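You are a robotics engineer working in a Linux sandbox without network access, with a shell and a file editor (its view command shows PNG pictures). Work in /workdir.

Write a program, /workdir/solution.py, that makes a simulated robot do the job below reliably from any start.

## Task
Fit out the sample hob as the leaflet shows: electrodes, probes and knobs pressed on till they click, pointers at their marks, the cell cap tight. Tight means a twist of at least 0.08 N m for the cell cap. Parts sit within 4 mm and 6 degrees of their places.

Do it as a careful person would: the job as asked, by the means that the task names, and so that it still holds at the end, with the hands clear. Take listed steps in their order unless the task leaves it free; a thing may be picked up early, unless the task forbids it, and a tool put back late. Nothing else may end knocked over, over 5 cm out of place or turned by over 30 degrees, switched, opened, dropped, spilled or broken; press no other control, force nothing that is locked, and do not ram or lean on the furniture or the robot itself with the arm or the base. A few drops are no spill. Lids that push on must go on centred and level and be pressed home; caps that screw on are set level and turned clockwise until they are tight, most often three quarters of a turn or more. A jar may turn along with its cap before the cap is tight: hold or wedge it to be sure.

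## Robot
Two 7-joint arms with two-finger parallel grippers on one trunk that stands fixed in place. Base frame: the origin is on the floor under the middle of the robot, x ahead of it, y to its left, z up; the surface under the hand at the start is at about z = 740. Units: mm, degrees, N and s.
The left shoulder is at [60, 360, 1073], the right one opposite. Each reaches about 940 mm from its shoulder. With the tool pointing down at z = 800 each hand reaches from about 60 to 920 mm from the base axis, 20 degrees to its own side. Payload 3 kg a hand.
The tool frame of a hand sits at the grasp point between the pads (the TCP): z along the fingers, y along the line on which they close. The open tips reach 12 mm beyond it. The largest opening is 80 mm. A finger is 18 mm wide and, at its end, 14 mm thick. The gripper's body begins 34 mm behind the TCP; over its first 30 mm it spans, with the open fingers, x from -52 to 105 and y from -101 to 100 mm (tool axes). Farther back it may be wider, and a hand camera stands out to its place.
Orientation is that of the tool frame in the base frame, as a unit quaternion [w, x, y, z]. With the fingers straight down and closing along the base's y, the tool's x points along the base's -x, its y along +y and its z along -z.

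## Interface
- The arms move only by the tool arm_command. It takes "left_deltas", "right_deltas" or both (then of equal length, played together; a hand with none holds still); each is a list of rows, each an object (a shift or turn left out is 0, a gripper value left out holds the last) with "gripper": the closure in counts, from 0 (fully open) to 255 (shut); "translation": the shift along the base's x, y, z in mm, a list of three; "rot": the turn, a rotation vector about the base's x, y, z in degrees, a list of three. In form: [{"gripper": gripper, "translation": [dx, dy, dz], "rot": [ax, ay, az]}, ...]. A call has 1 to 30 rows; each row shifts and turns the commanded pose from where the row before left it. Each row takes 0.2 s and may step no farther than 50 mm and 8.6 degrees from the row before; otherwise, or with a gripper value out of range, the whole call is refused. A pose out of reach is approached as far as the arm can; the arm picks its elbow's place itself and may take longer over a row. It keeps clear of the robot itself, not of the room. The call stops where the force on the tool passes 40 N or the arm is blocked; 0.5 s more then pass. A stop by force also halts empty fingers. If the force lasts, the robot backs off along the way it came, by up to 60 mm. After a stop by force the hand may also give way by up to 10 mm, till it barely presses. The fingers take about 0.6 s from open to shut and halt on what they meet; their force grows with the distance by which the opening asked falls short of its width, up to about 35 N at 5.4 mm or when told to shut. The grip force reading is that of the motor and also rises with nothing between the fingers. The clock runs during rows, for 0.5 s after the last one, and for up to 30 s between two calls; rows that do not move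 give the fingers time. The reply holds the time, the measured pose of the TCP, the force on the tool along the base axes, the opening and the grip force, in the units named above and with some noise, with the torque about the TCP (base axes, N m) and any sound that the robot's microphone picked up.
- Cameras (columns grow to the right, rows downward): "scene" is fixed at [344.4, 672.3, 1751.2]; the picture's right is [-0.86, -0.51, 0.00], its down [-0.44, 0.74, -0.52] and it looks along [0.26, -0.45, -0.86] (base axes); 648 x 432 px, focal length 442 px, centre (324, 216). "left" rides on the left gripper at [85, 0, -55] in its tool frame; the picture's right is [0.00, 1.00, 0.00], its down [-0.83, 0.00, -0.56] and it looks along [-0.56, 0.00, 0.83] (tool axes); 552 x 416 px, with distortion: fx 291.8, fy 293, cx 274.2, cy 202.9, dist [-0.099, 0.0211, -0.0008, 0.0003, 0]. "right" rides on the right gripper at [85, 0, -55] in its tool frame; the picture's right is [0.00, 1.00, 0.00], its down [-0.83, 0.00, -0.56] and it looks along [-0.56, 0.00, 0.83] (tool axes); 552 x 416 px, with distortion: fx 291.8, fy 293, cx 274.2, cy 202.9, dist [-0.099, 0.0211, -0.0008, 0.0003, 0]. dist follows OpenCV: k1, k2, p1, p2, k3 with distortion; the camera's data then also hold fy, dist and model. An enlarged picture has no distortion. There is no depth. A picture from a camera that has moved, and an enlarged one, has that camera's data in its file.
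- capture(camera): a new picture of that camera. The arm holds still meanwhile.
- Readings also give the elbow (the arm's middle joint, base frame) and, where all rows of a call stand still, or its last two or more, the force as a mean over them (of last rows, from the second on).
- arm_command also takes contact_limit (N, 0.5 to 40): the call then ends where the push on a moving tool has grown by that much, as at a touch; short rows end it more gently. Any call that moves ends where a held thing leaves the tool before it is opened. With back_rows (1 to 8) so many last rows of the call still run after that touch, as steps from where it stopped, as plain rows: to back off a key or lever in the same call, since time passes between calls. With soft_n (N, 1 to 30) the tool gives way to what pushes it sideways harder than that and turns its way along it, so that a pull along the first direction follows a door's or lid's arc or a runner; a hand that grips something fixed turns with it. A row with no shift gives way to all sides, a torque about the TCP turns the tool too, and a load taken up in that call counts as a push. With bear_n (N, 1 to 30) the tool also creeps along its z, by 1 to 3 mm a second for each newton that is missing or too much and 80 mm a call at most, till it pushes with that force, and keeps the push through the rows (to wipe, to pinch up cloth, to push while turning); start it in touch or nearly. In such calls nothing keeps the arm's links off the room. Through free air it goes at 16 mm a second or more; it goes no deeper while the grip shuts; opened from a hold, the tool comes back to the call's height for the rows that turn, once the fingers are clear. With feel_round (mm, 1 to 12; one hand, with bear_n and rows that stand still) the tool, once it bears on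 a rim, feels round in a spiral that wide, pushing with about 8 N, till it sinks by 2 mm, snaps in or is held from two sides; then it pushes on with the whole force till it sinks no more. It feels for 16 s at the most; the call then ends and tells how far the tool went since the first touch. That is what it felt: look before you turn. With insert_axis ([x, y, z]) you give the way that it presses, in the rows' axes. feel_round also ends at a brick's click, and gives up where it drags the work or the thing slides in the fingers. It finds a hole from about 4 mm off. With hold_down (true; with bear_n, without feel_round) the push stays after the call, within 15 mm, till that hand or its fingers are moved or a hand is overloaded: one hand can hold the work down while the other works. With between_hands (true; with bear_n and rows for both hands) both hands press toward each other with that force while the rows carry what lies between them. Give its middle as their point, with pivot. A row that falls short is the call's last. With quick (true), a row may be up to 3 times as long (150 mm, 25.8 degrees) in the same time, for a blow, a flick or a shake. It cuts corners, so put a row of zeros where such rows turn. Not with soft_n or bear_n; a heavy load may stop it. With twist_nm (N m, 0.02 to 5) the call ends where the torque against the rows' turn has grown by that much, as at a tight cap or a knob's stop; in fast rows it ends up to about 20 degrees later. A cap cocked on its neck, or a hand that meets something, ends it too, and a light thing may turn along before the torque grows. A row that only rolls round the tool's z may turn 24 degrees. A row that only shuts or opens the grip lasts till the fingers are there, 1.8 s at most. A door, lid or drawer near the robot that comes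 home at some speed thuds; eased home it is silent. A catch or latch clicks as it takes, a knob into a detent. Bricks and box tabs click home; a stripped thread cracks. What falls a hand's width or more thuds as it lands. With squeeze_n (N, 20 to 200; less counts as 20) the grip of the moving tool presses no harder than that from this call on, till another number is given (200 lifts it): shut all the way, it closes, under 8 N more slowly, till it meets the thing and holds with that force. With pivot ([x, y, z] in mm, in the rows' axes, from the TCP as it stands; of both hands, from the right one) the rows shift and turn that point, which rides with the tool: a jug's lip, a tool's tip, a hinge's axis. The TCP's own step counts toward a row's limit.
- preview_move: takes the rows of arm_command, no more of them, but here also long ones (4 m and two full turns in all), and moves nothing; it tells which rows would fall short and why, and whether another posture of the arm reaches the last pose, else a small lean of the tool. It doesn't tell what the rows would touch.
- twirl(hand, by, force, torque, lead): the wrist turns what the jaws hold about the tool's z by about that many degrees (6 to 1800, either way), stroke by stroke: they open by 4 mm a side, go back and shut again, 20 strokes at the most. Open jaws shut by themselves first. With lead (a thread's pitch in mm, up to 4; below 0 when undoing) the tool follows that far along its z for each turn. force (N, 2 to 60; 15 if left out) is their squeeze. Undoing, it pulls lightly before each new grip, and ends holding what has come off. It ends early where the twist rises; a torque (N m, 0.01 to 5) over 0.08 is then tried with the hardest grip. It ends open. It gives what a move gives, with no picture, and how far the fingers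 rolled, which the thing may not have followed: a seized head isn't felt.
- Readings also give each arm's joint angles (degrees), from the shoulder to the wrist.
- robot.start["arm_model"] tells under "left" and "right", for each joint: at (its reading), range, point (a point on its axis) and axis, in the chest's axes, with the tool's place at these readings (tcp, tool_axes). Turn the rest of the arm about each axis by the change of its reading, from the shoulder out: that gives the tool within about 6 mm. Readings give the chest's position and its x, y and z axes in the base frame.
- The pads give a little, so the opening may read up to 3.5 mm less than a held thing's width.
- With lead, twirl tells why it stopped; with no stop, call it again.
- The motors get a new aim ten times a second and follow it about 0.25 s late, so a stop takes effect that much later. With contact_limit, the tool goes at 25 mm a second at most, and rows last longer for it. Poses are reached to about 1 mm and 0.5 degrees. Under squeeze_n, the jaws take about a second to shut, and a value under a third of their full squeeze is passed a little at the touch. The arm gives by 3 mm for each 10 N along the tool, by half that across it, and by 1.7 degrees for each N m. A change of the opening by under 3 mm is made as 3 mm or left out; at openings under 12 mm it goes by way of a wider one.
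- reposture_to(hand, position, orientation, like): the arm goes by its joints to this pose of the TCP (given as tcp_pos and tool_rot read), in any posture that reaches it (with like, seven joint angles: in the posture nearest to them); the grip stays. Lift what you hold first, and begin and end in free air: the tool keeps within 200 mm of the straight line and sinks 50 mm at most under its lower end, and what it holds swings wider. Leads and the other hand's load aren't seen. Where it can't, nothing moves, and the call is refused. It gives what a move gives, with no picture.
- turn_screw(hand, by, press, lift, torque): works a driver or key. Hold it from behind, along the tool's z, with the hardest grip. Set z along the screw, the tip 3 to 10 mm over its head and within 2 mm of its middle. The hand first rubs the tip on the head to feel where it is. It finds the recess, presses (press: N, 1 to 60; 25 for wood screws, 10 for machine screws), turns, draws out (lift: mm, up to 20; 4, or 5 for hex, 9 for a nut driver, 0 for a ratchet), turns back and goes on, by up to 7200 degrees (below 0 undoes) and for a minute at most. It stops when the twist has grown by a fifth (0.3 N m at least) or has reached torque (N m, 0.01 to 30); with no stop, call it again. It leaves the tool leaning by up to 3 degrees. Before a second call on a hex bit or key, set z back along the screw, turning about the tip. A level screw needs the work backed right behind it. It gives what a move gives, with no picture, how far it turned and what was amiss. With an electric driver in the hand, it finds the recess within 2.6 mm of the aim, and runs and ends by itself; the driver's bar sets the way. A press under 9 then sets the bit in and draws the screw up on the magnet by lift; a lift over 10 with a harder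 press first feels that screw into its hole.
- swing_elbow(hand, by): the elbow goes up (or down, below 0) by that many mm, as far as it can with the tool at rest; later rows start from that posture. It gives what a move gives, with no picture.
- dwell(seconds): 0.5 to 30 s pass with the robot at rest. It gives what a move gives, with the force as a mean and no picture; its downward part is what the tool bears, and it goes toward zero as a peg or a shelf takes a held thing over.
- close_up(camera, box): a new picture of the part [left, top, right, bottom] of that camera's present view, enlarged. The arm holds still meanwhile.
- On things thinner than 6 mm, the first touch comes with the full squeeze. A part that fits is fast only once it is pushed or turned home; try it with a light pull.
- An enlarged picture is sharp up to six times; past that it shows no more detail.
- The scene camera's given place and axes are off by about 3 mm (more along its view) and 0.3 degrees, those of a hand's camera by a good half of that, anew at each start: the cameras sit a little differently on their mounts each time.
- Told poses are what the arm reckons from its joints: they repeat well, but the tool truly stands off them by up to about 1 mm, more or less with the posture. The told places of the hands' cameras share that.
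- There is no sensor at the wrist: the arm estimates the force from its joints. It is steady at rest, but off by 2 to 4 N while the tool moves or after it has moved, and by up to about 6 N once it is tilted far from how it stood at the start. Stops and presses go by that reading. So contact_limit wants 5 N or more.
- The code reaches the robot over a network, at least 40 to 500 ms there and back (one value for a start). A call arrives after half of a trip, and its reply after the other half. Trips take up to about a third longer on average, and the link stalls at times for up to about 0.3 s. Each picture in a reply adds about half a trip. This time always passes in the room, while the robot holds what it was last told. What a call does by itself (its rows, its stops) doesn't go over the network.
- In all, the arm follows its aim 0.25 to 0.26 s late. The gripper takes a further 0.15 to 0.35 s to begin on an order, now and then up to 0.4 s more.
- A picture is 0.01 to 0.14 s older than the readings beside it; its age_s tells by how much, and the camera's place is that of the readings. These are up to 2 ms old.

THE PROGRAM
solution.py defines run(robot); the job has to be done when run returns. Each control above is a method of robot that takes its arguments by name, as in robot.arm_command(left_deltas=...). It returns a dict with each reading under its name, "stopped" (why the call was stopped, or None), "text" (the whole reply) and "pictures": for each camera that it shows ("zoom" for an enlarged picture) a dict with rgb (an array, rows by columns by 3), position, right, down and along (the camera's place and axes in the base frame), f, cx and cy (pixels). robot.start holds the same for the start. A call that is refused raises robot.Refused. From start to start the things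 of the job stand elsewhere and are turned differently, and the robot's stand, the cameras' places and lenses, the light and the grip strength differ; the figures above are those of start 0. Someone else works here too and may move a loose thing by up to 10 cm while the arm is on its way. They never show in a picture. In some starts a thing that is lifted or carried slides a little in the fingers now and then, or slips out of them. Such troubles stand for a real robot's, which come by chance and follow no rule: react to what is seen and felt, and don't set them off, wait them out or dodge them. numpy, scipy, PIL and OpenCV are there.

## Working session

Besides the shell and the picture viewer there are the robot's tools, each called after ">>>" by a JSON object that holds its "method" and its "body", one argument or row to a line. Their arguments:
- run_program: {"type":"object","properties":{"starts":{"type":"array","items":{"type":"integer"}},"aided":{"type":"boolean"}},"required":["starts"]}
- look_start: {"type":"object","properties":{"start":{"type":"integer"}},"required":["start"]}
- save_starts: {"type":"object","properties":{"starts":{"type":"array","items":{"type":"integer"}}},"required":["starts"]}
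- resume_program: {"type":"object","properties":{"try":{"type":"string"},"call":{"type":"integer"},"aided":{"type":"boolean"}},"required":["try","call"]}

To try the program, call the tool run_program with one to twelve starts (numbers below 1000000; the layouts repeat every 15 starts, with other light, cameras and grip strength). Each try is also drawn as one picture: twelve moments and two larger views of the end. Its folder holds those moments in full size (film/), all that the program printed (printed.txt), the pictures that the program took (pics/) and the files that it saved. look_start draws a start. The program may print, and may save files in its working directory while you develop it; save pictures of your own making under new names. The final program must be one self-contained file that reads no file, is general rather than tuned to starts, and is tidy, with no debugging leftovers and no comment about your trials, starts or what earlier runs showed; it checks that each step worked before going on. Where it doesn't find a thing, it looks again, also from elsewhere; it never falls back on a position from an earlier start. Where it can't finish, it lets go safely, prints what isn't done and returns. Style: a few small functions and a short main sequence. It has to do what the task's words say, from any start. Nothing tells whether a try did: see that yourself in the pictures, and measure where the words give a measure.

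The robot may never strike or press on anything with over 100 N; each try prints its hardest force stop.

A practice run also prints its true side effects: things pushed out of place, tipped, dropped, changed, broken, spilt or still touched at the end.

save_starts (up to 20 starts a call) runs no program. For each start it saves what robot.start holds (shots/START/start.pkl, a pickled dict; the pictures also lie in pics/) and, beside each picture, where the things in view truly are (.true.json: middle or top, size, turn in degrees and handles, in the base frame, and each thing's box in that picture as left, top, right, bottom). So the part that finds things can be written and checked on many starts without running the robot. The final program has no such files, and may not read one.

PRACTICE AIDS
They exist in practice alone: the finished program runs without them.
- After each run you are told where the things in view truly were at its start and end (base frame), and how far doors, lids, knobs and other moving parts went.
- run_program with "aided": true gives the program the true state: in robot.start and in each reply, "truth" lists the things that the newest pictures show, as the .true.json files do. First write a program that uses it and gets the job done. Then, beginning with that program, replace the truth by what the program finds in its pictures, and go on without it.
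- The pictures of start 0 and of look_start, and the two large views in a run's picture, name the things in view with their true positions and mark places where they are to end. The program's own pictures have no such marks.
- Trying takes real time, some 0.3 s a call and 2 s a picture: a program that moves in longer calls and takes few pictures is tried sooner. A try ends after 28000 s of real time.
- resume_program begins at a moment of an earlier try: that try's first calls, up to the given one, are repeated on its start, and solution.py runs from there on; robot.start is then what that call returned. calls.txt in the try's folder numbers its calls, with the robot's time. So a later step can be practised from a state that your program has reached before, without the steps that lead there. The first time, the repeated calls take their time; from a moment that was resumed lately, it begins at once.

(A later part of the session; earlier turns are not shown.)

```bash
cd /workdir && ls && cat build.sh && wc -l src/*.py && cat src/a_head.py
```

```text
__pycache__
build.sh
dev.py
exp1.py
lg.py
lib0.py
lib1.py
m.png
m1.py
m2.png
m2.py
m3.png
m3.py
m4.py
m5.py
m6.py
m7.py
meas.py
mock.py
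montage.py
o0.txt
o1.txt
off.py
opt.py
pics
prof.py
rep.py
runs
shots
show.py
sol_keep.py
solution.py
src
src_016
src_019
start0
sub.py
t1.py
t10.py
t11.py
t12.py
t13.py
t14.py
t15.py
t16.py
t2.py
t3.py
t4.py
t5.py
t6.py
t9.py
tab.py
x_drop.py
x_rods.py
#!/bin/bash
cd /workdir
if [ "$1" = final ]; then cat src/[a-f]_*.py | grep -v '^ *note(' > solution.py
elif [ -n "$1" ]; then (cat src/[a-f]_*.py; sed "/^#EXP/r $1" src/z_dev.py) > solution.py
else cat src/[a-f]_*.py src/z_dev.py > solution.py; fi
python -m py_compile solution.py && wc -l solution.py
  163 src/a_head.py
  238 src/b_vision.py
  150 src/c_arm.py
  304 src/d_bench.py
  216 src/e_find.py
  339 src/f_job.py
   46 src/z_dev.py
 1456 total
"""Fits out the sample hob, step by step in the order of its leaflet.

Lengths are in mm and angles in degrees.  A hand pose is the array (x, y, z, yaw, lean x,
lean y); its lean points the way that the fingertips stand off the vertical.  The place of
a thing is the middle of its foot.
"""
from contextlib import suppress
from dataclasses import KW_ONLY, dataclass, field
from functools import cached_property
from itertools import groupby, product

import cv2
import numpy as np
from scipy.ndimage import map_coordinates
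from scipy.optimize import least_squares
from scipy.spatial.transform import Rotation


class Setback(Exception):
    """A step didn't go as planned."""


# ------------------------------------------------------------------ geometry

def polar(radius, angle, z=0.0):
    a = np.radians(angle)
    return np.stack(np.broadcast_arrays(radius * np.cos(a), radius * np.sin(a), z), -1)


def bearing(vector):
    return np.degrees(np.arctan2(vector[1], vector[0]))


def wrap(angle, period=360):
    return (angle + period / 2) % period - period / 2


def grid(*axes):
    return np.stack(np.meshgrid(*axes, indexing="ij"), -1).reshape(-1, len(axes)).astype(float)


def span(half, step):
    return np.arange(-(half // step), half // step + 1) * step


def rotation(vector):
    return Rotation.from_rotvec(vector, degrees=True).as_matrix()


def spun(yaw):
    return rotation([0, 0, yaw])


def axes_of(pose):
    return rotation([pose[5], -pose[4], 0]) @ spun(pose[3]) @ np.diag([-1, 1, -1])


def pose_at(point, heading=0, tilt=0, spin=0, tool_point=(0, 0, 0)):
    """The pose that has tool_point at point and leans by tilt towards heading."""
    pose = np.r_[point, heading + spin, polar(tilt, heading)[:2]].astype(float)
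    pose[:3] -= axes_of(pose) @ tool_point
    return pose


def pose_from(point, axes):
    lean = polar(np.degrees(np.arccos(min(1, -axes[2, 2]))), bearing(axes[:, 2]))[:2]
    yaw = -bearing((axes_of(np.r_[0, 0, 0, 0, lean]).T @ axes)[:, 0])
    return np.r_[point, yaw, lean]


def tipped(pose, turn, about):
    return pose_from(about + turn @ (pose[:3] - about), turn @ axes_of(pose))


def tilt_of(axes):
    return np.degrees(np.arccos(np.clip(axes[2, 2], -1, 1)))


def leaning(tilt, heading):
    """The turn that takes an upright thing's top towards heading."""
    return rotation(polar(tilt, heading + 90))


def angle_between(a, b):
    return np.degrees(np.arctan2(np.linalg.norm(np.cross(a, b)), a @ b))


def shifted(pose, by):
    return pose + np.r_[by, 0, 0, 0]


def raised(pose, by):
    return shifted(pose, (0, 0, by))


# ------------------------------------------------------------------ the hob and its parts

@dataclass(eq=False)
class Shape:
    """A turned shape; its profile of (radius, height) runs anticlockwise.  Stripes tell the
    colours at some heights, marks where its pointer or arms are."""
    name: str
    colour: str
    profile: list
    stripes: dict = None
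    marks: list = ()
    mark_colour: str = ""
    period: int = 0

    def __post_init__(self):
        self.profile = np.array(self.profile, float)
        self.radius, self.height = self.profile.max(0)
        self.bore = self.profile[:, 0].min()
        self.tall, self.slender = self.height > self.radius, self.height > 3 * self.radius
        self.stripes = self.stripes or {self.colour: [self.height / 2]}
        section = np.zeros((int(self.height * 4) + 3, int(self.radius * 4) + 3), np.uint8)
        cv2.fillPoly(section, [np.int32(self.profile * 4 + .5)], 1)
        self.section = cv2.erode(section, np.ones((3, 3), np.uint8)) > 0
        self.tops = (section * np.arange(len(section))[:, None]).max(0) / 4

    def contains(self, points):
        r = np.minimum(np.hypot(points[..., 0], points[..., 1]) * 4 + .5, len(self.tops) - 1)
        z = np.clip(points[..., 2] * 4 + .5, -1, len(self.section) - 1)
        return self.section[np.floor(z).astype(int), r.astype(int)]

    def rings(self, heights, margin=0, step=15):
        return polar(self.radius + margin, *grid(np.arange(0, 360, step), heights).T)

    def attitudes(self, step):
        """The ways that the shape may lie after a fall, that many degrees apart."""
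        for tilt in np.arange(0, 181 if self.tall else 46, step):
            if not self.slender or tilt == 0 or abs(tilt - 90) < 20:
                count = max(1, round(360 * np.sin(np.radians(tilt)) / step))
                yield from (leaning(tilt, 360 * i / count) for i in range(count))


ROD = [(0, 0), (2.2, 0), (2.5, 8.5), (5.45, 8.5), (5.45, 12.6), (5.45, 36.1)]
PROBE = Shape("flame probe", "copper", ROD + [(2.9, 36.1), (1.8, 43), (0, 43)],
              {"copper": [16, 24, 33], "brass": [10.5]})
ELECTRODE = Shape("electrode", "light", ROD + [(1.1, 36.1), (.6, 43), (0, 43)],
                  {"light": [16, 24, 33], "brass": [10.5]})
CENTRE_CAP = Shape("centre cap", "gold", [(9.5, 0), (14, 0), (14, 15), (13, 16), (0, 16), (0, 12), (9.5, 12)])
PAN = Shape("drip pan", "light", [(40, 0), (70, 0), (70, 14.4), (67.3, 14.4), (67.3, 3), (40, 3)])
CROWN = Shape("crown", "light", [(29.3, 0), (33, 0), (33, 7), (44, 7), (44, 19), (32, 19),
                                 (32, 26), (29.3, 26)])
RING = Shape("flame ring", "gold", [(35.5, 0), (45, 0), (45, 12.8), (33.8, 12.8), (33.8, 1.7)])
SUPPORT = Shape("pan support", "dark", [(71.6, 0), (78.3, 0), (78.3, 10.4), (71.6, 10.4)],
                marks=[(r, 58) for r in (49, 56, 63, 70, 75)], mark_colour="dark", period=90)
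CELL = Shape("cell", "copper", [(0, 0), (7, 0), (7, 33.3), (7, 47.4), (2.6, 47.4), (2.6, 50), (0, 50)],
             {"blue": [4, 16, 29], "copper": [37, 44]})
CELL_CAP = Shape("cell cap", "red", [(12, 0), (16, 0), (16, 26), (15, 27), (0, 27), (0, 24), (12, 24)])
SEAL = Shape("knob seal", "light", [(4.7, 0), (22, 0), (22, 6), (5.5, 6), (4.7, 5)])
KNOB = Shape("knob", "dark", [(5, 0), (18, 0), (18, 21), (16, 23), (0, 23), (0, 14), (4.3, 14)],
             marks=[(r, 23) for r in (10, 12, 14, 16)], mark_colour="warm", period=360)
BURNER = Shape("burner", "dark", [(0, 0), (39, 0), (39, 12), (34, 12), (34, .3), (9, .3),
                                  (9, 33), (8, 34), (0, 34)])
NECK = Shape("neck", "dark", [(7.6, 0), (11.5, 0), (11.5, 12), (7.6, 12)])
ROD_HOLDER = Shape("holder", "light", [(0, 0), (8, 0), (8, 12), (0, 12)])
CELL_HOLDER = Shape("holder", "light", [(0, 0), (12, 0), (12, 16), (0, 16)])
SHAFT = Shape("shaft", "gold", [(0, 0), (4, 0), (4, 20), (3, 21), (0, 21)])

LEAFLET = [(PROBE, ELECTRODE), (CENTRE_CAP, PAN), (CROWN,), (RING,), (SUPPORT,), (CELL,),
           (CELL_CAP,), (SEAL,), (KNOB,)]
```

```bash
cd /workdir && cat src/b_vision.py src/c_arm.py
```

```text
# ------------------------------------------------------------------ vision

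CAMERA_AT = np.array([85, 0, -55.])
CAMERA_AXES = np.array([[0, 1, 0], [-.827, 0, -.562], [-.562, 0, .827]])
MAT_TINT = np.array([.51, 1, .79])


class View:
    """A picture of a hand's camera, with the hand's pose and opening at that moment."""

    def __init__(self, picture, pose, opening, mount, mat=None):
        self.pose, self.opening = pose, opening
        self.rgb = cv2.GaussianBlur(np.float32(picture["rgb"]), (0, 0), 1) + 2
        u, _, vt = np.linalg.svd([picture["right"], picture["down"], picture["along"]])
        self.told = u @ vt, np.array(picture["position"], float)
        self.focal = np.array([picture["f"], picture.get("fy", picture["f"])])
        self.centre = np.array([picture["cx"], picture["cy"]]) - .5
        self.distortion = picture.get("dist", [0] * 5)
        self.mount(mount)
        red, green, blue = self.rgb.transpose(2, 0, 1)
        greens = self.rgb[(green > 1.5 * red) & (green > blue) & (green > 50)]
        self.mat = np.median(greens, 0) if mat is None or len(greens) > .1 * red.size else mat

    def mount(self, error):
        """Corrects the camera's told place and axes by a shift and a turn."""
        axes, place = self.told
        self.axes, self.eye = rotation(error[3:]) @ axes, place + error[:3] @ axes

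    def project(self, points):
        q = (points - self.eye) @ self.axes.T
        x, y = (np.clip(q[..., i] / np.maximum(q[..., 2], 1), -1.3, 1.3) for i in (0, 1))
        k1, k2, p1, p2, _ = self.distortion
        r2 = x * x + y * y
        gain = 1 + r2 * (k1 + r2 * k2) + 2 * (p1 * y + p2 * x)
        return np.stack([x * gain + p2 * r2, y * gain + p1 * r2], -1) * self.focal + self.centre

    def sample(self, image, points):
        """The values of image where points show, and 0 outside it."""
        uv = np.float32(self.project(points))
        rows = uv.reshape(-1, uv.shape[-2], 2)
        parts = [cv2.remap(image, rows[i:i + 30000], None, cv2.INTER_LINEAR)
                 for i in range(0, len(rows), 30000)]
        return np.concatenate(parts).reshape(uv.shape[:-1] + image.shape[2:])

    @cached_property
    def clear(self):
        """1 in the picture, but 0 where the fingers show."""
        mask = np.ones(self.rgb.shape[:2], np.float32)
        for side in (1, -1):
            finger = (FINGER + [0, self.opening / 2, 0]) * [1, side, 1]
            self.blot(mask, self.pose[:3] + finger @ axes_of(self.pose).T)
        return mask

    def blot(self, mask, points, value=0):
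        cv2.fillConvexPoly(mask, cv2.convexHull(np.int32(self.project(points))), value)

    def colour(self, name):
        """Which pixels have that colour, with the green mat as the reference."""
        red, green, blue = np.log(self.rgb / self.mat * MAT_TINT).transpose(2, 0, 1)
        warmth, yellow = red - green, green - blue
        plain = (warmth > -.36) & (warmth < .25) & (yellow < .3)
        return self.clear * ({
            "light": plain & (green > -.4),
            "dark": (warmth > -.5) & (warmth < .3) & (green < -.45),
            "gold": (warmth > -.15) & (warmth < .45) & (yellow > .4),
            "brass": (warmth > -.12) & (warmth < .25) & (yellow > .15),
            "blue": yellow < -.4,
            "copper": (warmth > .25) & (yellow > .15),
            "red": (warmth > .6) & (yellow < .3),
            "warm": warmth > .4,
            "mat": warmth < -.4}[name])

    @cached_property
    def edges(self):
        """For each pixel that lies on an edge, the unit vector at twice that edge's angle."""
        gy, gx = np.gradient(np.log(self.rgb + 20), axis=(0, 1))
        doubled = np.stack([(gx * gx - gy * gy).sum(2), (2 * gx * gy).sum(2)], -1)
        return doubled / (np.linalg.norm(doubled, axis=2, keepdims=True) + .02 ** 2)

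    def behind_fingers(self, points):
        x, y, z = np.moveaxis((points - self.pose[:3]) @ axes_of(self.pose), -1, 0)
        gap = abs(y) - self.opening / 2
        return (abs(x) < 11) & (gap > -1) & (gap < 17 - np.minimum(z, 0)) & (z < 14)


def colour_pattern(shape):
    """Rings of points on a shape's top, which have its colour, and beside it, which haven't."""
    turn = np.arange(0, 360, 15)
    radii = shape.bore + (shape.radius - shape.bore) * np.array([.3, .5, .7])
    on = np.vstack([polar(r, turn, shape.tops[int(r * 4)]) for r in radii])
    margin = 3 + .4 * shape.height
    radii = [r for r in (shape.radius + margin, shape.bore - margin) if r > 0]
    return on, np.vstack([polar(r, turn, shape.height / 2) for r in radii])


def match_colour(view, colour, pattern, places):
    """How well a pattern's points show that colour, and lack it, at each of the places."""
    image = cv2.GaussianBlur(view.colour(colour), (0, 0), 1)
    on, off = (view.sample(image, places[:, None] + points).mean(1) for points in pattern)
    return on * (1 - off)


def peak(scores, places, within):
    """The middle of the highest hill of scores, and its height."""
    near = np.linalg.norm(places - places[scores.argmax()], axis=1) < within
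    weights = near * np.maximum(scores - .9 * scores.max(), 0) + 1e-12
    return weights @ places / weights.sum(), scores.max()


def marked_axes(view, shape, place, axes=np.eye(3)):
    """A shape's axes, turned the way that its pointer or arms point."""
    if not shape.marks:
        return axes
    angles = np.arange(0, shape.period, .5)
    turns = angles[:, None] + np.arange(0, 360, shape.period)
    points = np.hstack([polar(r, turns, z) for r, z in shape.marks]) @ axes.T + place
    share = view.sample(view.colour(shape.mark_colour), points).mean(1)
    if share.max() < .4:
        raise Setback(f"can't see how the {shape.name} is turned")
    weights = np.maximum(share - .7 * share.max(), 0)
    return axes @ spun(bearing(weights @ polar(1, angles * 360 / shape.period)) * shape.period / 360)


def visible_rims(view, shape, place, axes):
    """Points on those edges of a shape that show in a view, and their directions."""
    eye, points, along = (view.eye - place) @ axes, [], []
    for (radius, z), (next_radius, next_z) in zip(shape.profile, np.roll(shape.profile, -1, 0)):
        turn = np.linspace(0, 360, int(min(6 * radius, 84)), endpoint=False)
        points.append(polar(radius, turn, z))
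        along.append(polar(1, turn + 90))
        if 0 < radius < np.hypot(*eye[:2]) and next_z > z + 2:
            sides = bearing(eye) + np.array([-1, 1]) * np.degrees(np.arccos(radius / np.hypot(*eye[:2])))
            sides, heights = grid(sides, np.arange(z + 1, next_z, 1.5)).T
            points.append(polar(np.interp(heights, (z, next_z), (radius, next_radius)), sides, heights))
            along.append(np.tile([0, 0, 1], (len(points[-1]), 1)))
    points, along = np.vstack(points), np.vstack(along)
    sight = eye - points
    sight /= np.linalg.norm(sight, axis=1, keepdims=True)
    rays = points[:, None] + np.geomspace(1, 70, 40)[:, None] * sight[:, None]
    hidden = shape.contains(rays) | view.behind_fingers(place + rays @ axes.T)
    uv = view.project(place + points @ axes.T)
    shown = ~hidden.any(1) & (uv > 4).all(1) & (uv < np.subtract(view.rgb.shape[1::-1], 5)).all(1)
    return points[shown], along[shown]


def image_normals(view, points, along):
    step = view.project(points + .01 * along) - view.project(points)
    return step[:, ::-1] * [1, -1] / np.linalg.norm(step, axis=1, keepdims=True)


def pixel_size(view, place):
    return (place - view.eye) @ view.axes[2] / view.focal[0]


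def match_edges(view, shape, places, blur, axes=np.eye(3)):
    """How well a shape's edges agree with the picture's, at each of the places."""
    middle = places.mean(0)
    points, along = (a @ axes.T for a in visible_rims(view, shape, middle, axes))
    if len(points) < 12:
        return np.zeros(len(places))
    nx, ny = image_normals(view, middle + points, along).T
    edges = cv2.GaussianBlur(view.edges, (0, 0), blur / pixel_size(view, middle))
    seen = view.sample(edges, places[:, None] + points)
    return (seen[..., 0] * (nx * nx - ny * ny) + seen[..., 1] * 2 * nx * ny).mean(1)


def match_pose(views, shape, spots, step, blur):
    """For each way that a shape may lie on one of the spots, its best score, place and axes."""
    stripes = [(view, view.colour(colour), shape.rings(heights, .4 * (shape.bore - shape.radius), 45))
               for view in views for colour, heights in shape.stripes.items()]
    for axes in shape.attitudes(step):
        rims = shape.rings([0, shape.height]) @ axes.T
        places = spots - [*rims.mean(0)[:2], rims[:, 2].min()]
        scores = np.prod([match_edges(view, shape, places, blur, axes).clip(0) for view in views] +
                         [view.sample(image, places[:, None] + points @ axes.T).mean(1) + .15
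                          for view, image, points in stripes], 0)
        yield scores.max(), places[scores.argmax()], axes


def best_of(guesses, count):
    return sorted(guesses, key=lambda guess: -guess[0])[:count]


def nearest_edges(view, shape, place, axes, within):
    """Pairs a shape's edge points with the picture's edges next to them."""
    points, along = visible_rims(view, shape, place, axes)
    world = place + points @ axes.T
    normals = image_normals(view, world, along @ axes.T)
    offsets = span(max(2.5, within / pixel_size(view, place)), .25)
    uv = view.project(world)[:, None] + offsets[:, None] * normals[:, None]
    shades = np.stack([map_coordinates(plane, [uv[..., 1], uv[..., 0]], order=1, mode="nearest")
                       for plane in np.log(view.rgb + 20).transpose(2, 0, 1)], -1)
    slopes = cv2.blur(np.linalg.norm(np.gradient(shades, .25, axis=1), axis=2), (5, 1))
    best, rows = slopes.argmax(1), np.arange(len(points))
    weights = np.clip(slopes[rows, best] / .04 - .25, 0, 1) * (best > 1) * (best < len(offsets) - 2)
    return points, uv[rows, best], normals, weights


@dataclass
class Fit:
    place: np.ndarray
    axes: np.ndarray
    mount: np.ndarray
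    quality: float


def fit_shape(views, shape, guesses, axes, freedom, within=1.5):
    """Fits a shape to the edges in views, from a guess at its place for each.  Freedom tells
    how far off its x, y and z, its tilt, its scale and, if it goes on, the six numbers of the
    camera's mount may be."""
    freedom, place, level = np.insert(freedom, 3, freedom[3]), np.mean(guesses, 0), axes

    def unpack(x, scaled=True):
        values = np.r_[x * freedom, np.zeros(6)]
        for view in views if len(freedom) > 6 else ():
            view.mount(values[6:12])
        turned = level @ rotation([*values[3:5], 0]) * (1 + values[5] * scaled)
        return place + values[:3], turned, values[6:12]

    def misses(x):
        at, axes, _ = unpack(x)
        return np.concatenate([((view.project(at + points @ axes.T) - uv) * normals).sum(1)
                               for view, (points, uv, normals, _) in zip(views, pairs)])

    x = np.zeros(len(freedom))
    for reach in within * np.array([1, .7, .45, .3, .3]):
        pairs = [nearest_edges(view, shape, guess, axes, reach) for view, guess in zip(views, guesses)]
        weights = np.concatenate([pair[3] for pair in pairs])
        if reach == within and len(views) > 1:
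            x = least_squares(lambda x: np.r_[misses(x) * weights / 4, x], x).x
        x = least_squares(lambda x: np.r_[misses(x) * weights, x], x, loss="cauchy",
                          f_scale=.8, max_nfev=12).x
        at, axes, _ = unpack(x)
        guesses = [at] * len(views)
    agree = (abs(misses(x)) < 1.2) & (weights > .1)
    return Fit(*unpack(x, False), agree.sum() / max(len(agree), 20))


# ------------------------------------------------------------------ the arms

TIP = 12.5
FULL_STRETCH = 717


def block(xs, ys, zs, step=12):
    """Points along the edges of a block."""
    points = grid(*(np.linspace(a, b, 2 + int(abs(b - a) / step)) for a, b in (xs, ys, zs)))
    return points[((points == points.min(0)) | (points == points.max(0))).sum(1) >= 2]


PAD = grid(span(9, 1), [0], np.arange(-5, TIP + .1, .5))
FINGER = np.vstack([block((-9, 9), (0, 14), (-5, TIP), 5), block((-10, 10), (10, 26), (-30, -20))])
PALM = np.vstack([block((-22, 22), (-103, 103), (-100, -32), 9), block((-55, -30), (-18, 18), (-82, -42)),
                  block((74, 114), (-14, 14), (-84, -46)), block((-45, 45), (-45, 45), (-150, -100), 30)])
WRIST = np.array([(x, y, -np.sqrt(60 ** 2 - x * x)) for x, y in grid(span(50, 25), span(130, 13))])


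class Arm:
    def __init__(self, robot, side):
        self.robot, self.side, self.reply = robot, side, robot.start
        self.sign = 1 if side == "left" else -1
        self.shoulder = np.array([60, 360 * self.sign, 1073])
        self.mount, self.mat, self.load, self.clicked = np.zeros(6), None, None, False

    def reading(self, name):
        return np.array(self.reply[f"{self.side}_{name}"], float)

    @property
    def pose(self):
        axes = Rotation.from_quat(np.roll(self.reading("tool_rot"), -1)).as_matrix()
        return self.unwound(pose_from(self.reading("tcp_pos"), axes))

    @property
    def opening(self):
        return float(self.reading("opening"))

    def wrist_turn(self, pose):
        """How far the last joint stands from the middle of its range in that pose."""
        return wrap(pose[3] - bearing(pose[:3] - self.shoulder) + 45 * self.sign)

    def unwound(self, pose):
        yaw = self.wrist_turn(pose) + bearing(pose[:3] - self.shoulder) - 45 * self.sign
        return np.r_[pose[:3], yaw, pose[4:]]

    def wrist(self, pose):
        """The middle of the wrist in that pose, and the axis that it bends about."""
        along = axes_of(pose)[:, 2]
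        across = np.cross(along, pose[:3] - self.shoulder)
        across /= np.linalg.norm(across)
        return pose[:3] - 207 * along - 88 * np.cross(across, along), across

    def stretch(self, pose):
        return np.linalg.norm(self.wrist(pose)[0] - self.shoulder)

    def points(self, pose, opening):
        """Points on the outside of the fingers, the hand and the wrist."""
        finger = FINGER + [0, opening / 2, 0]
        hand = np.vstack([PALM, finger, finger * [1, -1, 1]]) @ axes_of(pose).T + pose[:3]
        middle, across = self.wrist(pose)
        return np.vstack([hand, middle + WRIST @ [np.cross(across, [0, 0, 1]), across, [0, 0, 1]]])

    def holds(self, width=None):
        """Whether the pads press on something, and on something of that width if it is given."""
        fits = width is None or width - 9 < self.opening < width + 3
        return fits and self.opening > 1 and self.reading("gripper_force") > 4

    def play(self, rows, **guard):
        """Plays rows.  Returns whether a touch ended them."""
        self.reply = self.robot.arm_command(**{f"{self.side}_deltas": rows}, **guard)
        self.clicked |= "snap" in self.reply["text"]
        stopped = self.reply["stopped"]
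        if stopped and "as much as was asked" not in stopped and "feel_round" not in guard:
            raise Setback(stopped)
        return bool(stopped)

    def go(self, *poses, step=45, rest=0, opening=None, **guard):
        """Moves from the measured pose through the poses.  Returns whether a touch ended that."""
        path = [self.pose]
        for pose, stride in zip(map(self.unwound, poses), np.broadcast_to(step, len(poses))):
            change = pose - path[-1]
            count = max(np.linalg.norm(change[:3]) / stride, np.linalg.norm(change[3:]) / 8)
            path += list(np.linspace(path[-1], pose, int(np.ceil(count - .01)) + 1)[1:])
        path += [path[-1]] * rest
        for first in range(0, len(path) - 1, 30):
            leg = path[first:first + 31]
            rows = [{"translation": (b - a)[:3].tolist(),
                     "rot": Rotation.from_matrix(axes_of(b) @ axes_of(a).T).as_rotvec(True).tolist()}
                    for a, b in zip(leg, leg[1:])]
            if opening is not None:
                rows[0]["gripper"] = round(255 * (1 - opening / 80))
            if self.play(rows, **guard):
                return True
        if "out of reach" in self.reply["text"] and np.linalg.norm(self.pose - path[-1]) > 5:
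            raise Setback("a pose was out of reach")
        return False

    def rise(self, by, step=15):
        self.play([{"translation": [0, 0, step]}] * round(by / step))

    def lower(self, *poses, step):
        """Moves through the poses, but only as far as a touch."""
        return self.go(*poses, step=step, contact_limit=6 if self.stretch(poses[-1]) < 708 else 10)

    def feel_in(self):
        """Feels round for the hole that the foot of a held pin stands next to."""
        self.play([{}] * 2, bear_n=12, feel_round=3, insert_axis=[0, 0, -1])

    def grip(self, opening):
        self.play([{"gripper": round(255 * (1 - opening / 80))}])

    def untwist(self):
        """Brings the elbow back over the arm where the shoulder has wound up."""
        joints = self.reading("joint angles")
        if max(abs(joints[0]) - 30, abs(joints[2])) > 65:
            note("UNTWIST", joints)
            self.go(np.r_[self.pose[:2], 1020, self.pose[3:]])
            with suppress(self.robot.Refused):
                self.reply = self.robot.reposture_to(
                    hand=self.side, position=self.reading("tcp_pos").tolist(),
                    orientation=self.reading("tool_rot").tolist(),
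                    like=[0, abs(joints[1]), 0, joints[3], 0, *joints[5:]])

    def look(self, points=None):
        """A picture of the hand's camera; with points, an enlarged one that holds them."""
        if points is None:
            picture = self.robot.capture(camera=self.side)["pictures"][self.side]
        else:
            box = self.box_round(points)
            picture = self.robot.close_up(camera=self.side, box=box)["pictures"]["zoom"]
        view = View(picture, self.pose, self.opening, self.mount, self.mat)
        self.mat = view.mat
        return view

    def box_round(self, points):
        camera, pose = self.robot.start["pictures"][self.side], self.pose
        size = np.array(camera["rgb"].shape[1::-1])
        q = ((points - pose[:3]) @ axes_of(pose) - CAMERA_AT) @ CAMERA_AXES.T
        uv = q[:, :2] / np.maximum(q[:, 2:], 20) * camera["f"] + [camera["cx"], camera["cy"]]
        half = size / 2 * np.clip((np.ptp(uv, axis=0) / size).max(), .2, .999)
        middle = np.clip((uv.min(0) + uv.max(0)) / 2, half + .1, size - half - .1)
        return np.r_[middle - half, middle + half].tolist()


def camera_pose(point, distance, heading, tilt, spin):
    """The pose from which the hand's camera has point in its middle."""
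    return pose_at(point, heading, tilt, spin, CAMERA_AT + distance * CAMERA_AXES[2])
```

```bash
cd /workdir && cat src/d_bench.py
```

```text
# ------------------------------------------------------------------ the bench

TABLE, HOB_HEIGHT = 740, 58


@dataclass
class Hold:
    """How a shape is gripped: at radius from its axis and between the heights low and high,
    across width, with the hand's heading turned by turn from the way to that spot.  The jaws
    open by gap more for taking it and by release for leaving it; they close to squeeze.  From
    drop above its seat downwards, it is on its guide.  A push of click makes it snap in."""
    radius: float
    low: float
    high: float
    width: float
    turn: float = 0
    tilts: tuple = (0,)
    gap: float = 12
    release: float = 9
    squeeze: float = 0
    drop: float = 4.5
    click: float = 0


STEEP = (0, 10, 15, 20, 25, 30, 35, 40, 45)
HOLDS = {
    PROBE: Hold(0, 22, 36, 11, tilts=STEEP[:5], drop=12, click=18),
    ELECTRODE: Hold(0, 22, 36, 11, tilts=STEEP[:5], drop=6, click=20),
    CENTRE_CAP: Hold(0, 3, 15, 28, tilts=STEEP, drop=7),
    PAN: Hold(68.6, 4.5, 14, 3, turn=90, gap=16, release=11, drop=7),
    CROWN: Hold(0, 19.7, 26, 66, tilts=STEEP, gap=14, release=12),
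    RING: Hold(39.5, 5.3, 13, 11, turn=90, release=6),
    SUPPORT: Hold(54, 44, 58, 6, turn=180, tilts=STEEP, gap=20, release=14, drop=7),
    CELL: Hold(0, 39.5, 48, 14),
    CELL_CAP: Hold(0, 9, 26, 32, tilts=STEEP),
    SEAL: Hold(0, .8, 6, 44, gap=14, release=8, squeeze=36, drop=15),
    KNOB: Hold(0, 5, 21, 36, drop=8, click=28),
}


@dataclass(eq=False)
class Thing:
    shape: Shape
    place: np.ndarray
    axes: np.ndarray = field(default_factory=lambda: np.eye(3))

    @property
    def middle(self):
        return self.place + self.axes[:, 2] * self.shape.height / 2

    def bands(self):
        """Its upward faces as rows of x, y, inner radius, outer radius and height."""
        shape, (x, y, z) = self.shape, self.place
        faces = zip(shape.profile, np.roll(shape.profile, -1, 0))
        rows = [(x, y, b[0], a[0], z + max(a[1], b[1])) for a, b in faces if b[0] < a[0]]
        for (radius, height), turn in product(shape.marks, range(0, 360, shape.period or 360)):
            rows.append((*(self.place + self.axes @ polar(radius, turn))[:2], 0, 4, z + height))
        return rows

    def outline(self, margin=0):
        """Rings of points round its foot and its top."""
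        top = max([self.shape.height] + [z for _, z in self.shape.marks])
        return self.place + self.shape.rings([0, top], margin) @ self.axes.T


@dataclass(eq=False)
class Part(Thing):
    """A loose thing.  Its seat lies at offset from a fixture; slot is its place in the rack.
    It is lost as long as it isn't known to stand upright at its place."""
    _: KW_ONLY
    arm: Arm
    fixture: Thing
    offset: np.ndarray = None
    seat_yaw: float = 0
    slot: np.ndarray = None
    lost: bool = False
    seated: bool = False

    @property
    def seat(self):
        return Thing(self.shape, self.fixture.place + self.offset, spun(self.seat_yaw))

    def sits(self):
        """Whether it stands level in its seat, and turned the right way."""
        seat, period = self.seat, self.shape.period
        turn = wrap(bearing(self.axes[:, 0]) - self.seat_yaw, period) if period else 0
        x, y, z = self.place - seat.place
        return np.hypot(x, y) < 3.5 and abs(z) < 2.5 and tilt_of(self.axes) < 4 and abs(turn) < 4

    def __str__(self):
        return f"{self.arm.side} hand's {self.shape.name}"


@dataclass
class Block:
    """A level block; middle lies on its top."""
    middle: np.ndarray
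    yaw: float
    half: tuple

    def point(self, x, y, z=0):
        return self.middle + spun(self.yaw) @ [x, y, z]

    def covers(self, points, margin):
        local = (points - self.middle) @ spun(self.yaw)
        return (abs(local[:, :2]) < np.add(self.half, margin)).all(1)


@dataclass
class Bench:
    """What is known of the work place."""
    arms: list
    hob: Block = None
    rack: Block = None
    things: list = field(default_factory=list)
    setbacks: int = 0

    @property
    def table(self):
        return self.hob.middle[2] - HOB_HEIGHT

    def parts(self, *shapes):
        return [thing for thing in self.things if thing.shape in (shapes or HOLDS)]

    def floor(self, points):
        """The spots on the table or on the hob under some points."""
        return np.c_[points[:, :2], self.table + HOB_HEIGHT * self.hob.covers(points, 0)]

    def relief(self, *without):
        """A function that gives the height of what stands within a margin of some points."""
        x, y, inner, outer, top = np.array(
            [band for thing in self.things if thing not in without for band in thing.bands()]).T

        def heights(points, margin):
            away = np.hypot(points[:, :1] - x, points[:, 1:2] - y)
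            tops = np.where((away > inner - margin) & (away < outer + margin), top, self.table).max(1)
            for solid in (self.hob, self.rack):
                tops = np.maximum(tops, solid.middle[2] * solid.covers(points, margin))
            return tops
        return heights

    def spare_place(self, part):
        """A free patch nearby, on the table or on the hob, where a part can be stood aside."""
        sign, relief = part.arm.sign, self.relief(part)
        places = grid(np.arange(590, 790, 10), 100 + sign * np.arange(240, 500, 10), [self.table])
        if part.shape.tall:
            places = np.vstack([places, self.hob.point(-10, 0), self.hob.point(-75, 165 * sign)])
        crowding = sum(relief(places, part.shape.radius + room) > places[:, 2] for room in (5, 20, 35, 55, 80))
        return places[np.argmin(300 * crowding + np.linalg.norm(places - part.place, axis=1))]


# ------------------------------------------------------------------ planning

def pose_cost(arm, pose, opening, relief):
    """How awkward a pose is: infinite out of reach or where the hand would touch something."""
    stretch = arm.stretch(pose)
    if stretch > FULL_STRETCH or abs(arm.wrist_turn(pose)) > 148:
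        return np.inf
    cost, points = 1.5 * max(0, stretch - 695), arm.points(pose, opening)
    points = points[points[:, 2] < TABLE + 125]
    for margin, price in ((10, 3), (5, 8), (3, 15), (2, 15), (1, np.inf)):
        points = points[points[:, 2] < relief(points, margin) + .3]
        if not len(points):
            break
        cost += price
    return cost


@dataclass
class Plan:
    cost: float = np.inf
    pose: np.ndarray = None
    opening: float = 0


class Load:
    """A part in the hand, with its place and axes in the tool's frame."""

    def __init__(self, part, pose):
        self.part = part
        self.set(part, pose)

    def set(self, thing, pose):
        tool = axes_of(pose)
        self.place, self.axes = (thing.place - pose[:3]) @ tool, tool.T @ thing.axes

    def at(self, pose):
        tool = axes_of(pose)
        return Thing(self.part.shape, pose[:3] + tool @ self.place, tool @ self.axes)

    def square_up(self):
        """Notes that the pads have drawn the part's axis into their middle plane."""
        up, along = self.axes[:, 2], -self.place @ self.axes[:, 2]
        turn = Rotation.align_vectors(up * [1, 0, 1], up)[0].as_matrix()
        self.place, self.axes = (self.place + along * (up - turn @ up)) * [1, 0, 1], turn @ self.axes

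    def pose_for(self, place, axes):
        tool = axes @ self.axes.T
        return self.part.arm.unwound(pose_from(place - tool @ self.place, tool))


def plan_release(load, goal, period, relief, coming_from):
    """The handiest of the poses in which the load stands at goal, or turned on by a period."""
    arm, hold = load.part.arm, HOLDS[goal.shape]
    opening, best = hold.width + hold.release, Plan()
    for yaw in range(0, 360, period or 15):
        pose = load.pose_for(goal.middle + spun(yaw) @ (goal.place - goal.middle), spun(yaw) @ goal.axes)
        cost = pose_cost(arm, raised(pose, 4), opening, relief) + abs(pose[3] - coming_from[3]) / 60
        if cost < best.cost:
            best = Plan(cost, pose, opening)
    return best


def grasps(part, tilt, spin, short):
    """The poses all round a part in which the pads grip it, that far short of their middle."""
    hold = HOLDS[part.shape]
    pad = PAD @ axes_of(pose_at((0, 0, 0), 0, tilt, spin)).T
    height = hold.low - pad[:, 2].min()
    lead = pad[pad[:, 2] + height < hold.high, 0].mean() + short
    for direction in range(0, 360, 90 if part.shape is SUPPORT else 15):
        heading = direction + hold.turn
        point = part.place + polar(hold.radius, direction, height) - polar(lead, heading)
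        yield part.arm.unwound(tipped(pose_at(point, heading, tilt, spin), part.axes, part.place))


def plan_grip(bench, part, goal, without=()):
    """The handiest grasp for taking a part to goal."""
    arm, hold, best = part.arm, HOLDS[part.shape], Plan()
    relief = bench.relief(part, *without)
    if tilt_of(part.axes) > 55:
        return best
    for short, gap, tilt, spin in product((0, 3, 6), (hold.gap, 5), hold.tilts, (180, 0)):
        price = 6 * short + 20 * (gap < hold.gap) + (tilt / 3 if spin else tilt)
        if price > best.cost or short and hold.radius:
            continue
        opening = hold.width + gap
        plans = [Plan(price + pose_cost(arm, pose, opening, relief) + abs(pose[3] - arm.pose[3]) / 60,
                      pose, opening) for pose in grasps(part, tilt, spin, short)]
        for plan in sorted(plans, key=lambda plan: plan.cost)[:None if part.shape.period else 1]:
            if plan.cost < best.cost:
                load = Load(part, plan.pose)
                plan.cost += plan_release(load, goal, part.shape.period, relief, plan.pose).cost
                best = min(best, plan, key=lambda plan: plan.cost)
    return best


def plan_rescue(bench, part):
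    """The grasp across a fallen part from which the hand can turn it farthest towards upright."""
    arm, relief, best = part.arm, bench.relief(part), Plan()
    up = part.axes[:, 2]
    point = part.place + .6 * part.shape.height * up
    for heading, tilt, spin, depth in product(range(0, 360, 10), range(0, 50, 5), (180, 0), (9, 6, 4)):
        pose = arm.unwound(pose_at(point, heading, tilt, spin, (0, 0, TIP - depth)))
        camera_side, across, along = axes_of(pose).T
        short_of_upright = angle_between(-along, up) - (50 if camera_side @ up > 0 else 25)
        cost = max(0, short_of_upright) + 1.5 * abs(angle_between(across, up) - 90) + 3 * (9 - depth) + tilt / 9
        if cost < best.cost:
            opening = 2 * abs((part.outline() - point) @ across).max() + 9
            plan = Plan(cost + pose_cost(arm, pose, opening, relief) / 2, pose, opening)
            best = min(best, plan, key=lambda plan: plan.cost)
    return best


def headroom(bench, arm, pose, margin):
    """How far the hand and its load stand above what lies within margin of them."""
    points, without = np.vstack([arm.points(pose, opening) for opening in (20, 80)]), []
    if arm.load:
        held, without = arm.load.at(pose), [arm.load.part]
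        discs = [held.outline(-share * held.shape.radius) for share in (0, .3, .7, 1)]
        points = np.vstack([points, *discs])
    return (points[:, 2] - bench.relief(*without)(points, margin)).min()


def travel(bench, arm, pose, **options):
    """Takes the hand up, over everything in between, and down to pose."""
    start, pose = arm.pose, arm.unwound(pose)
    level = max(p[2] + 18 - headroom(bench, arm, p, 18) for p in np.linspace(start, pose, 24))
    arm.go(raised(start, max(0, level - start[2])), raised(pose, max(0, level - pose[2])), pose,
           **options)


def look_from(bench, arm, pose, points=None):
    """Takes the open hand to a pose, or higher where that is tight, and takes a picture."""
    if bench.hob:
        travel(bench, arm, raised(pose, max(0, 20 - headroom(bench, arm, pose, 18))), rest=2, opening=80)
    else:
        arm.go(pose, rest=2, opening=80)
    return arm.look(points)


def park(bench, arm):
    home = np.r_[620, 100 + 460 * arm.sign, 980, arm.pose[3], 0, 0]
    home[3] += np.clip(arm.wrist_turn(home), -120, 120) - arm.wrist_turn(home)
    travel(bench, arm, home) if bench.hob else arm.go(home)


def call_up(bench, arm):
    """Takes the other arm out of this one's way."""
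    for other in bench.arms:
        if other is not arm and (other.pose[2] < 970 or abs(other.pose[1] - 100) < 380):
            park(bench, other)
    arm.untwist()
```

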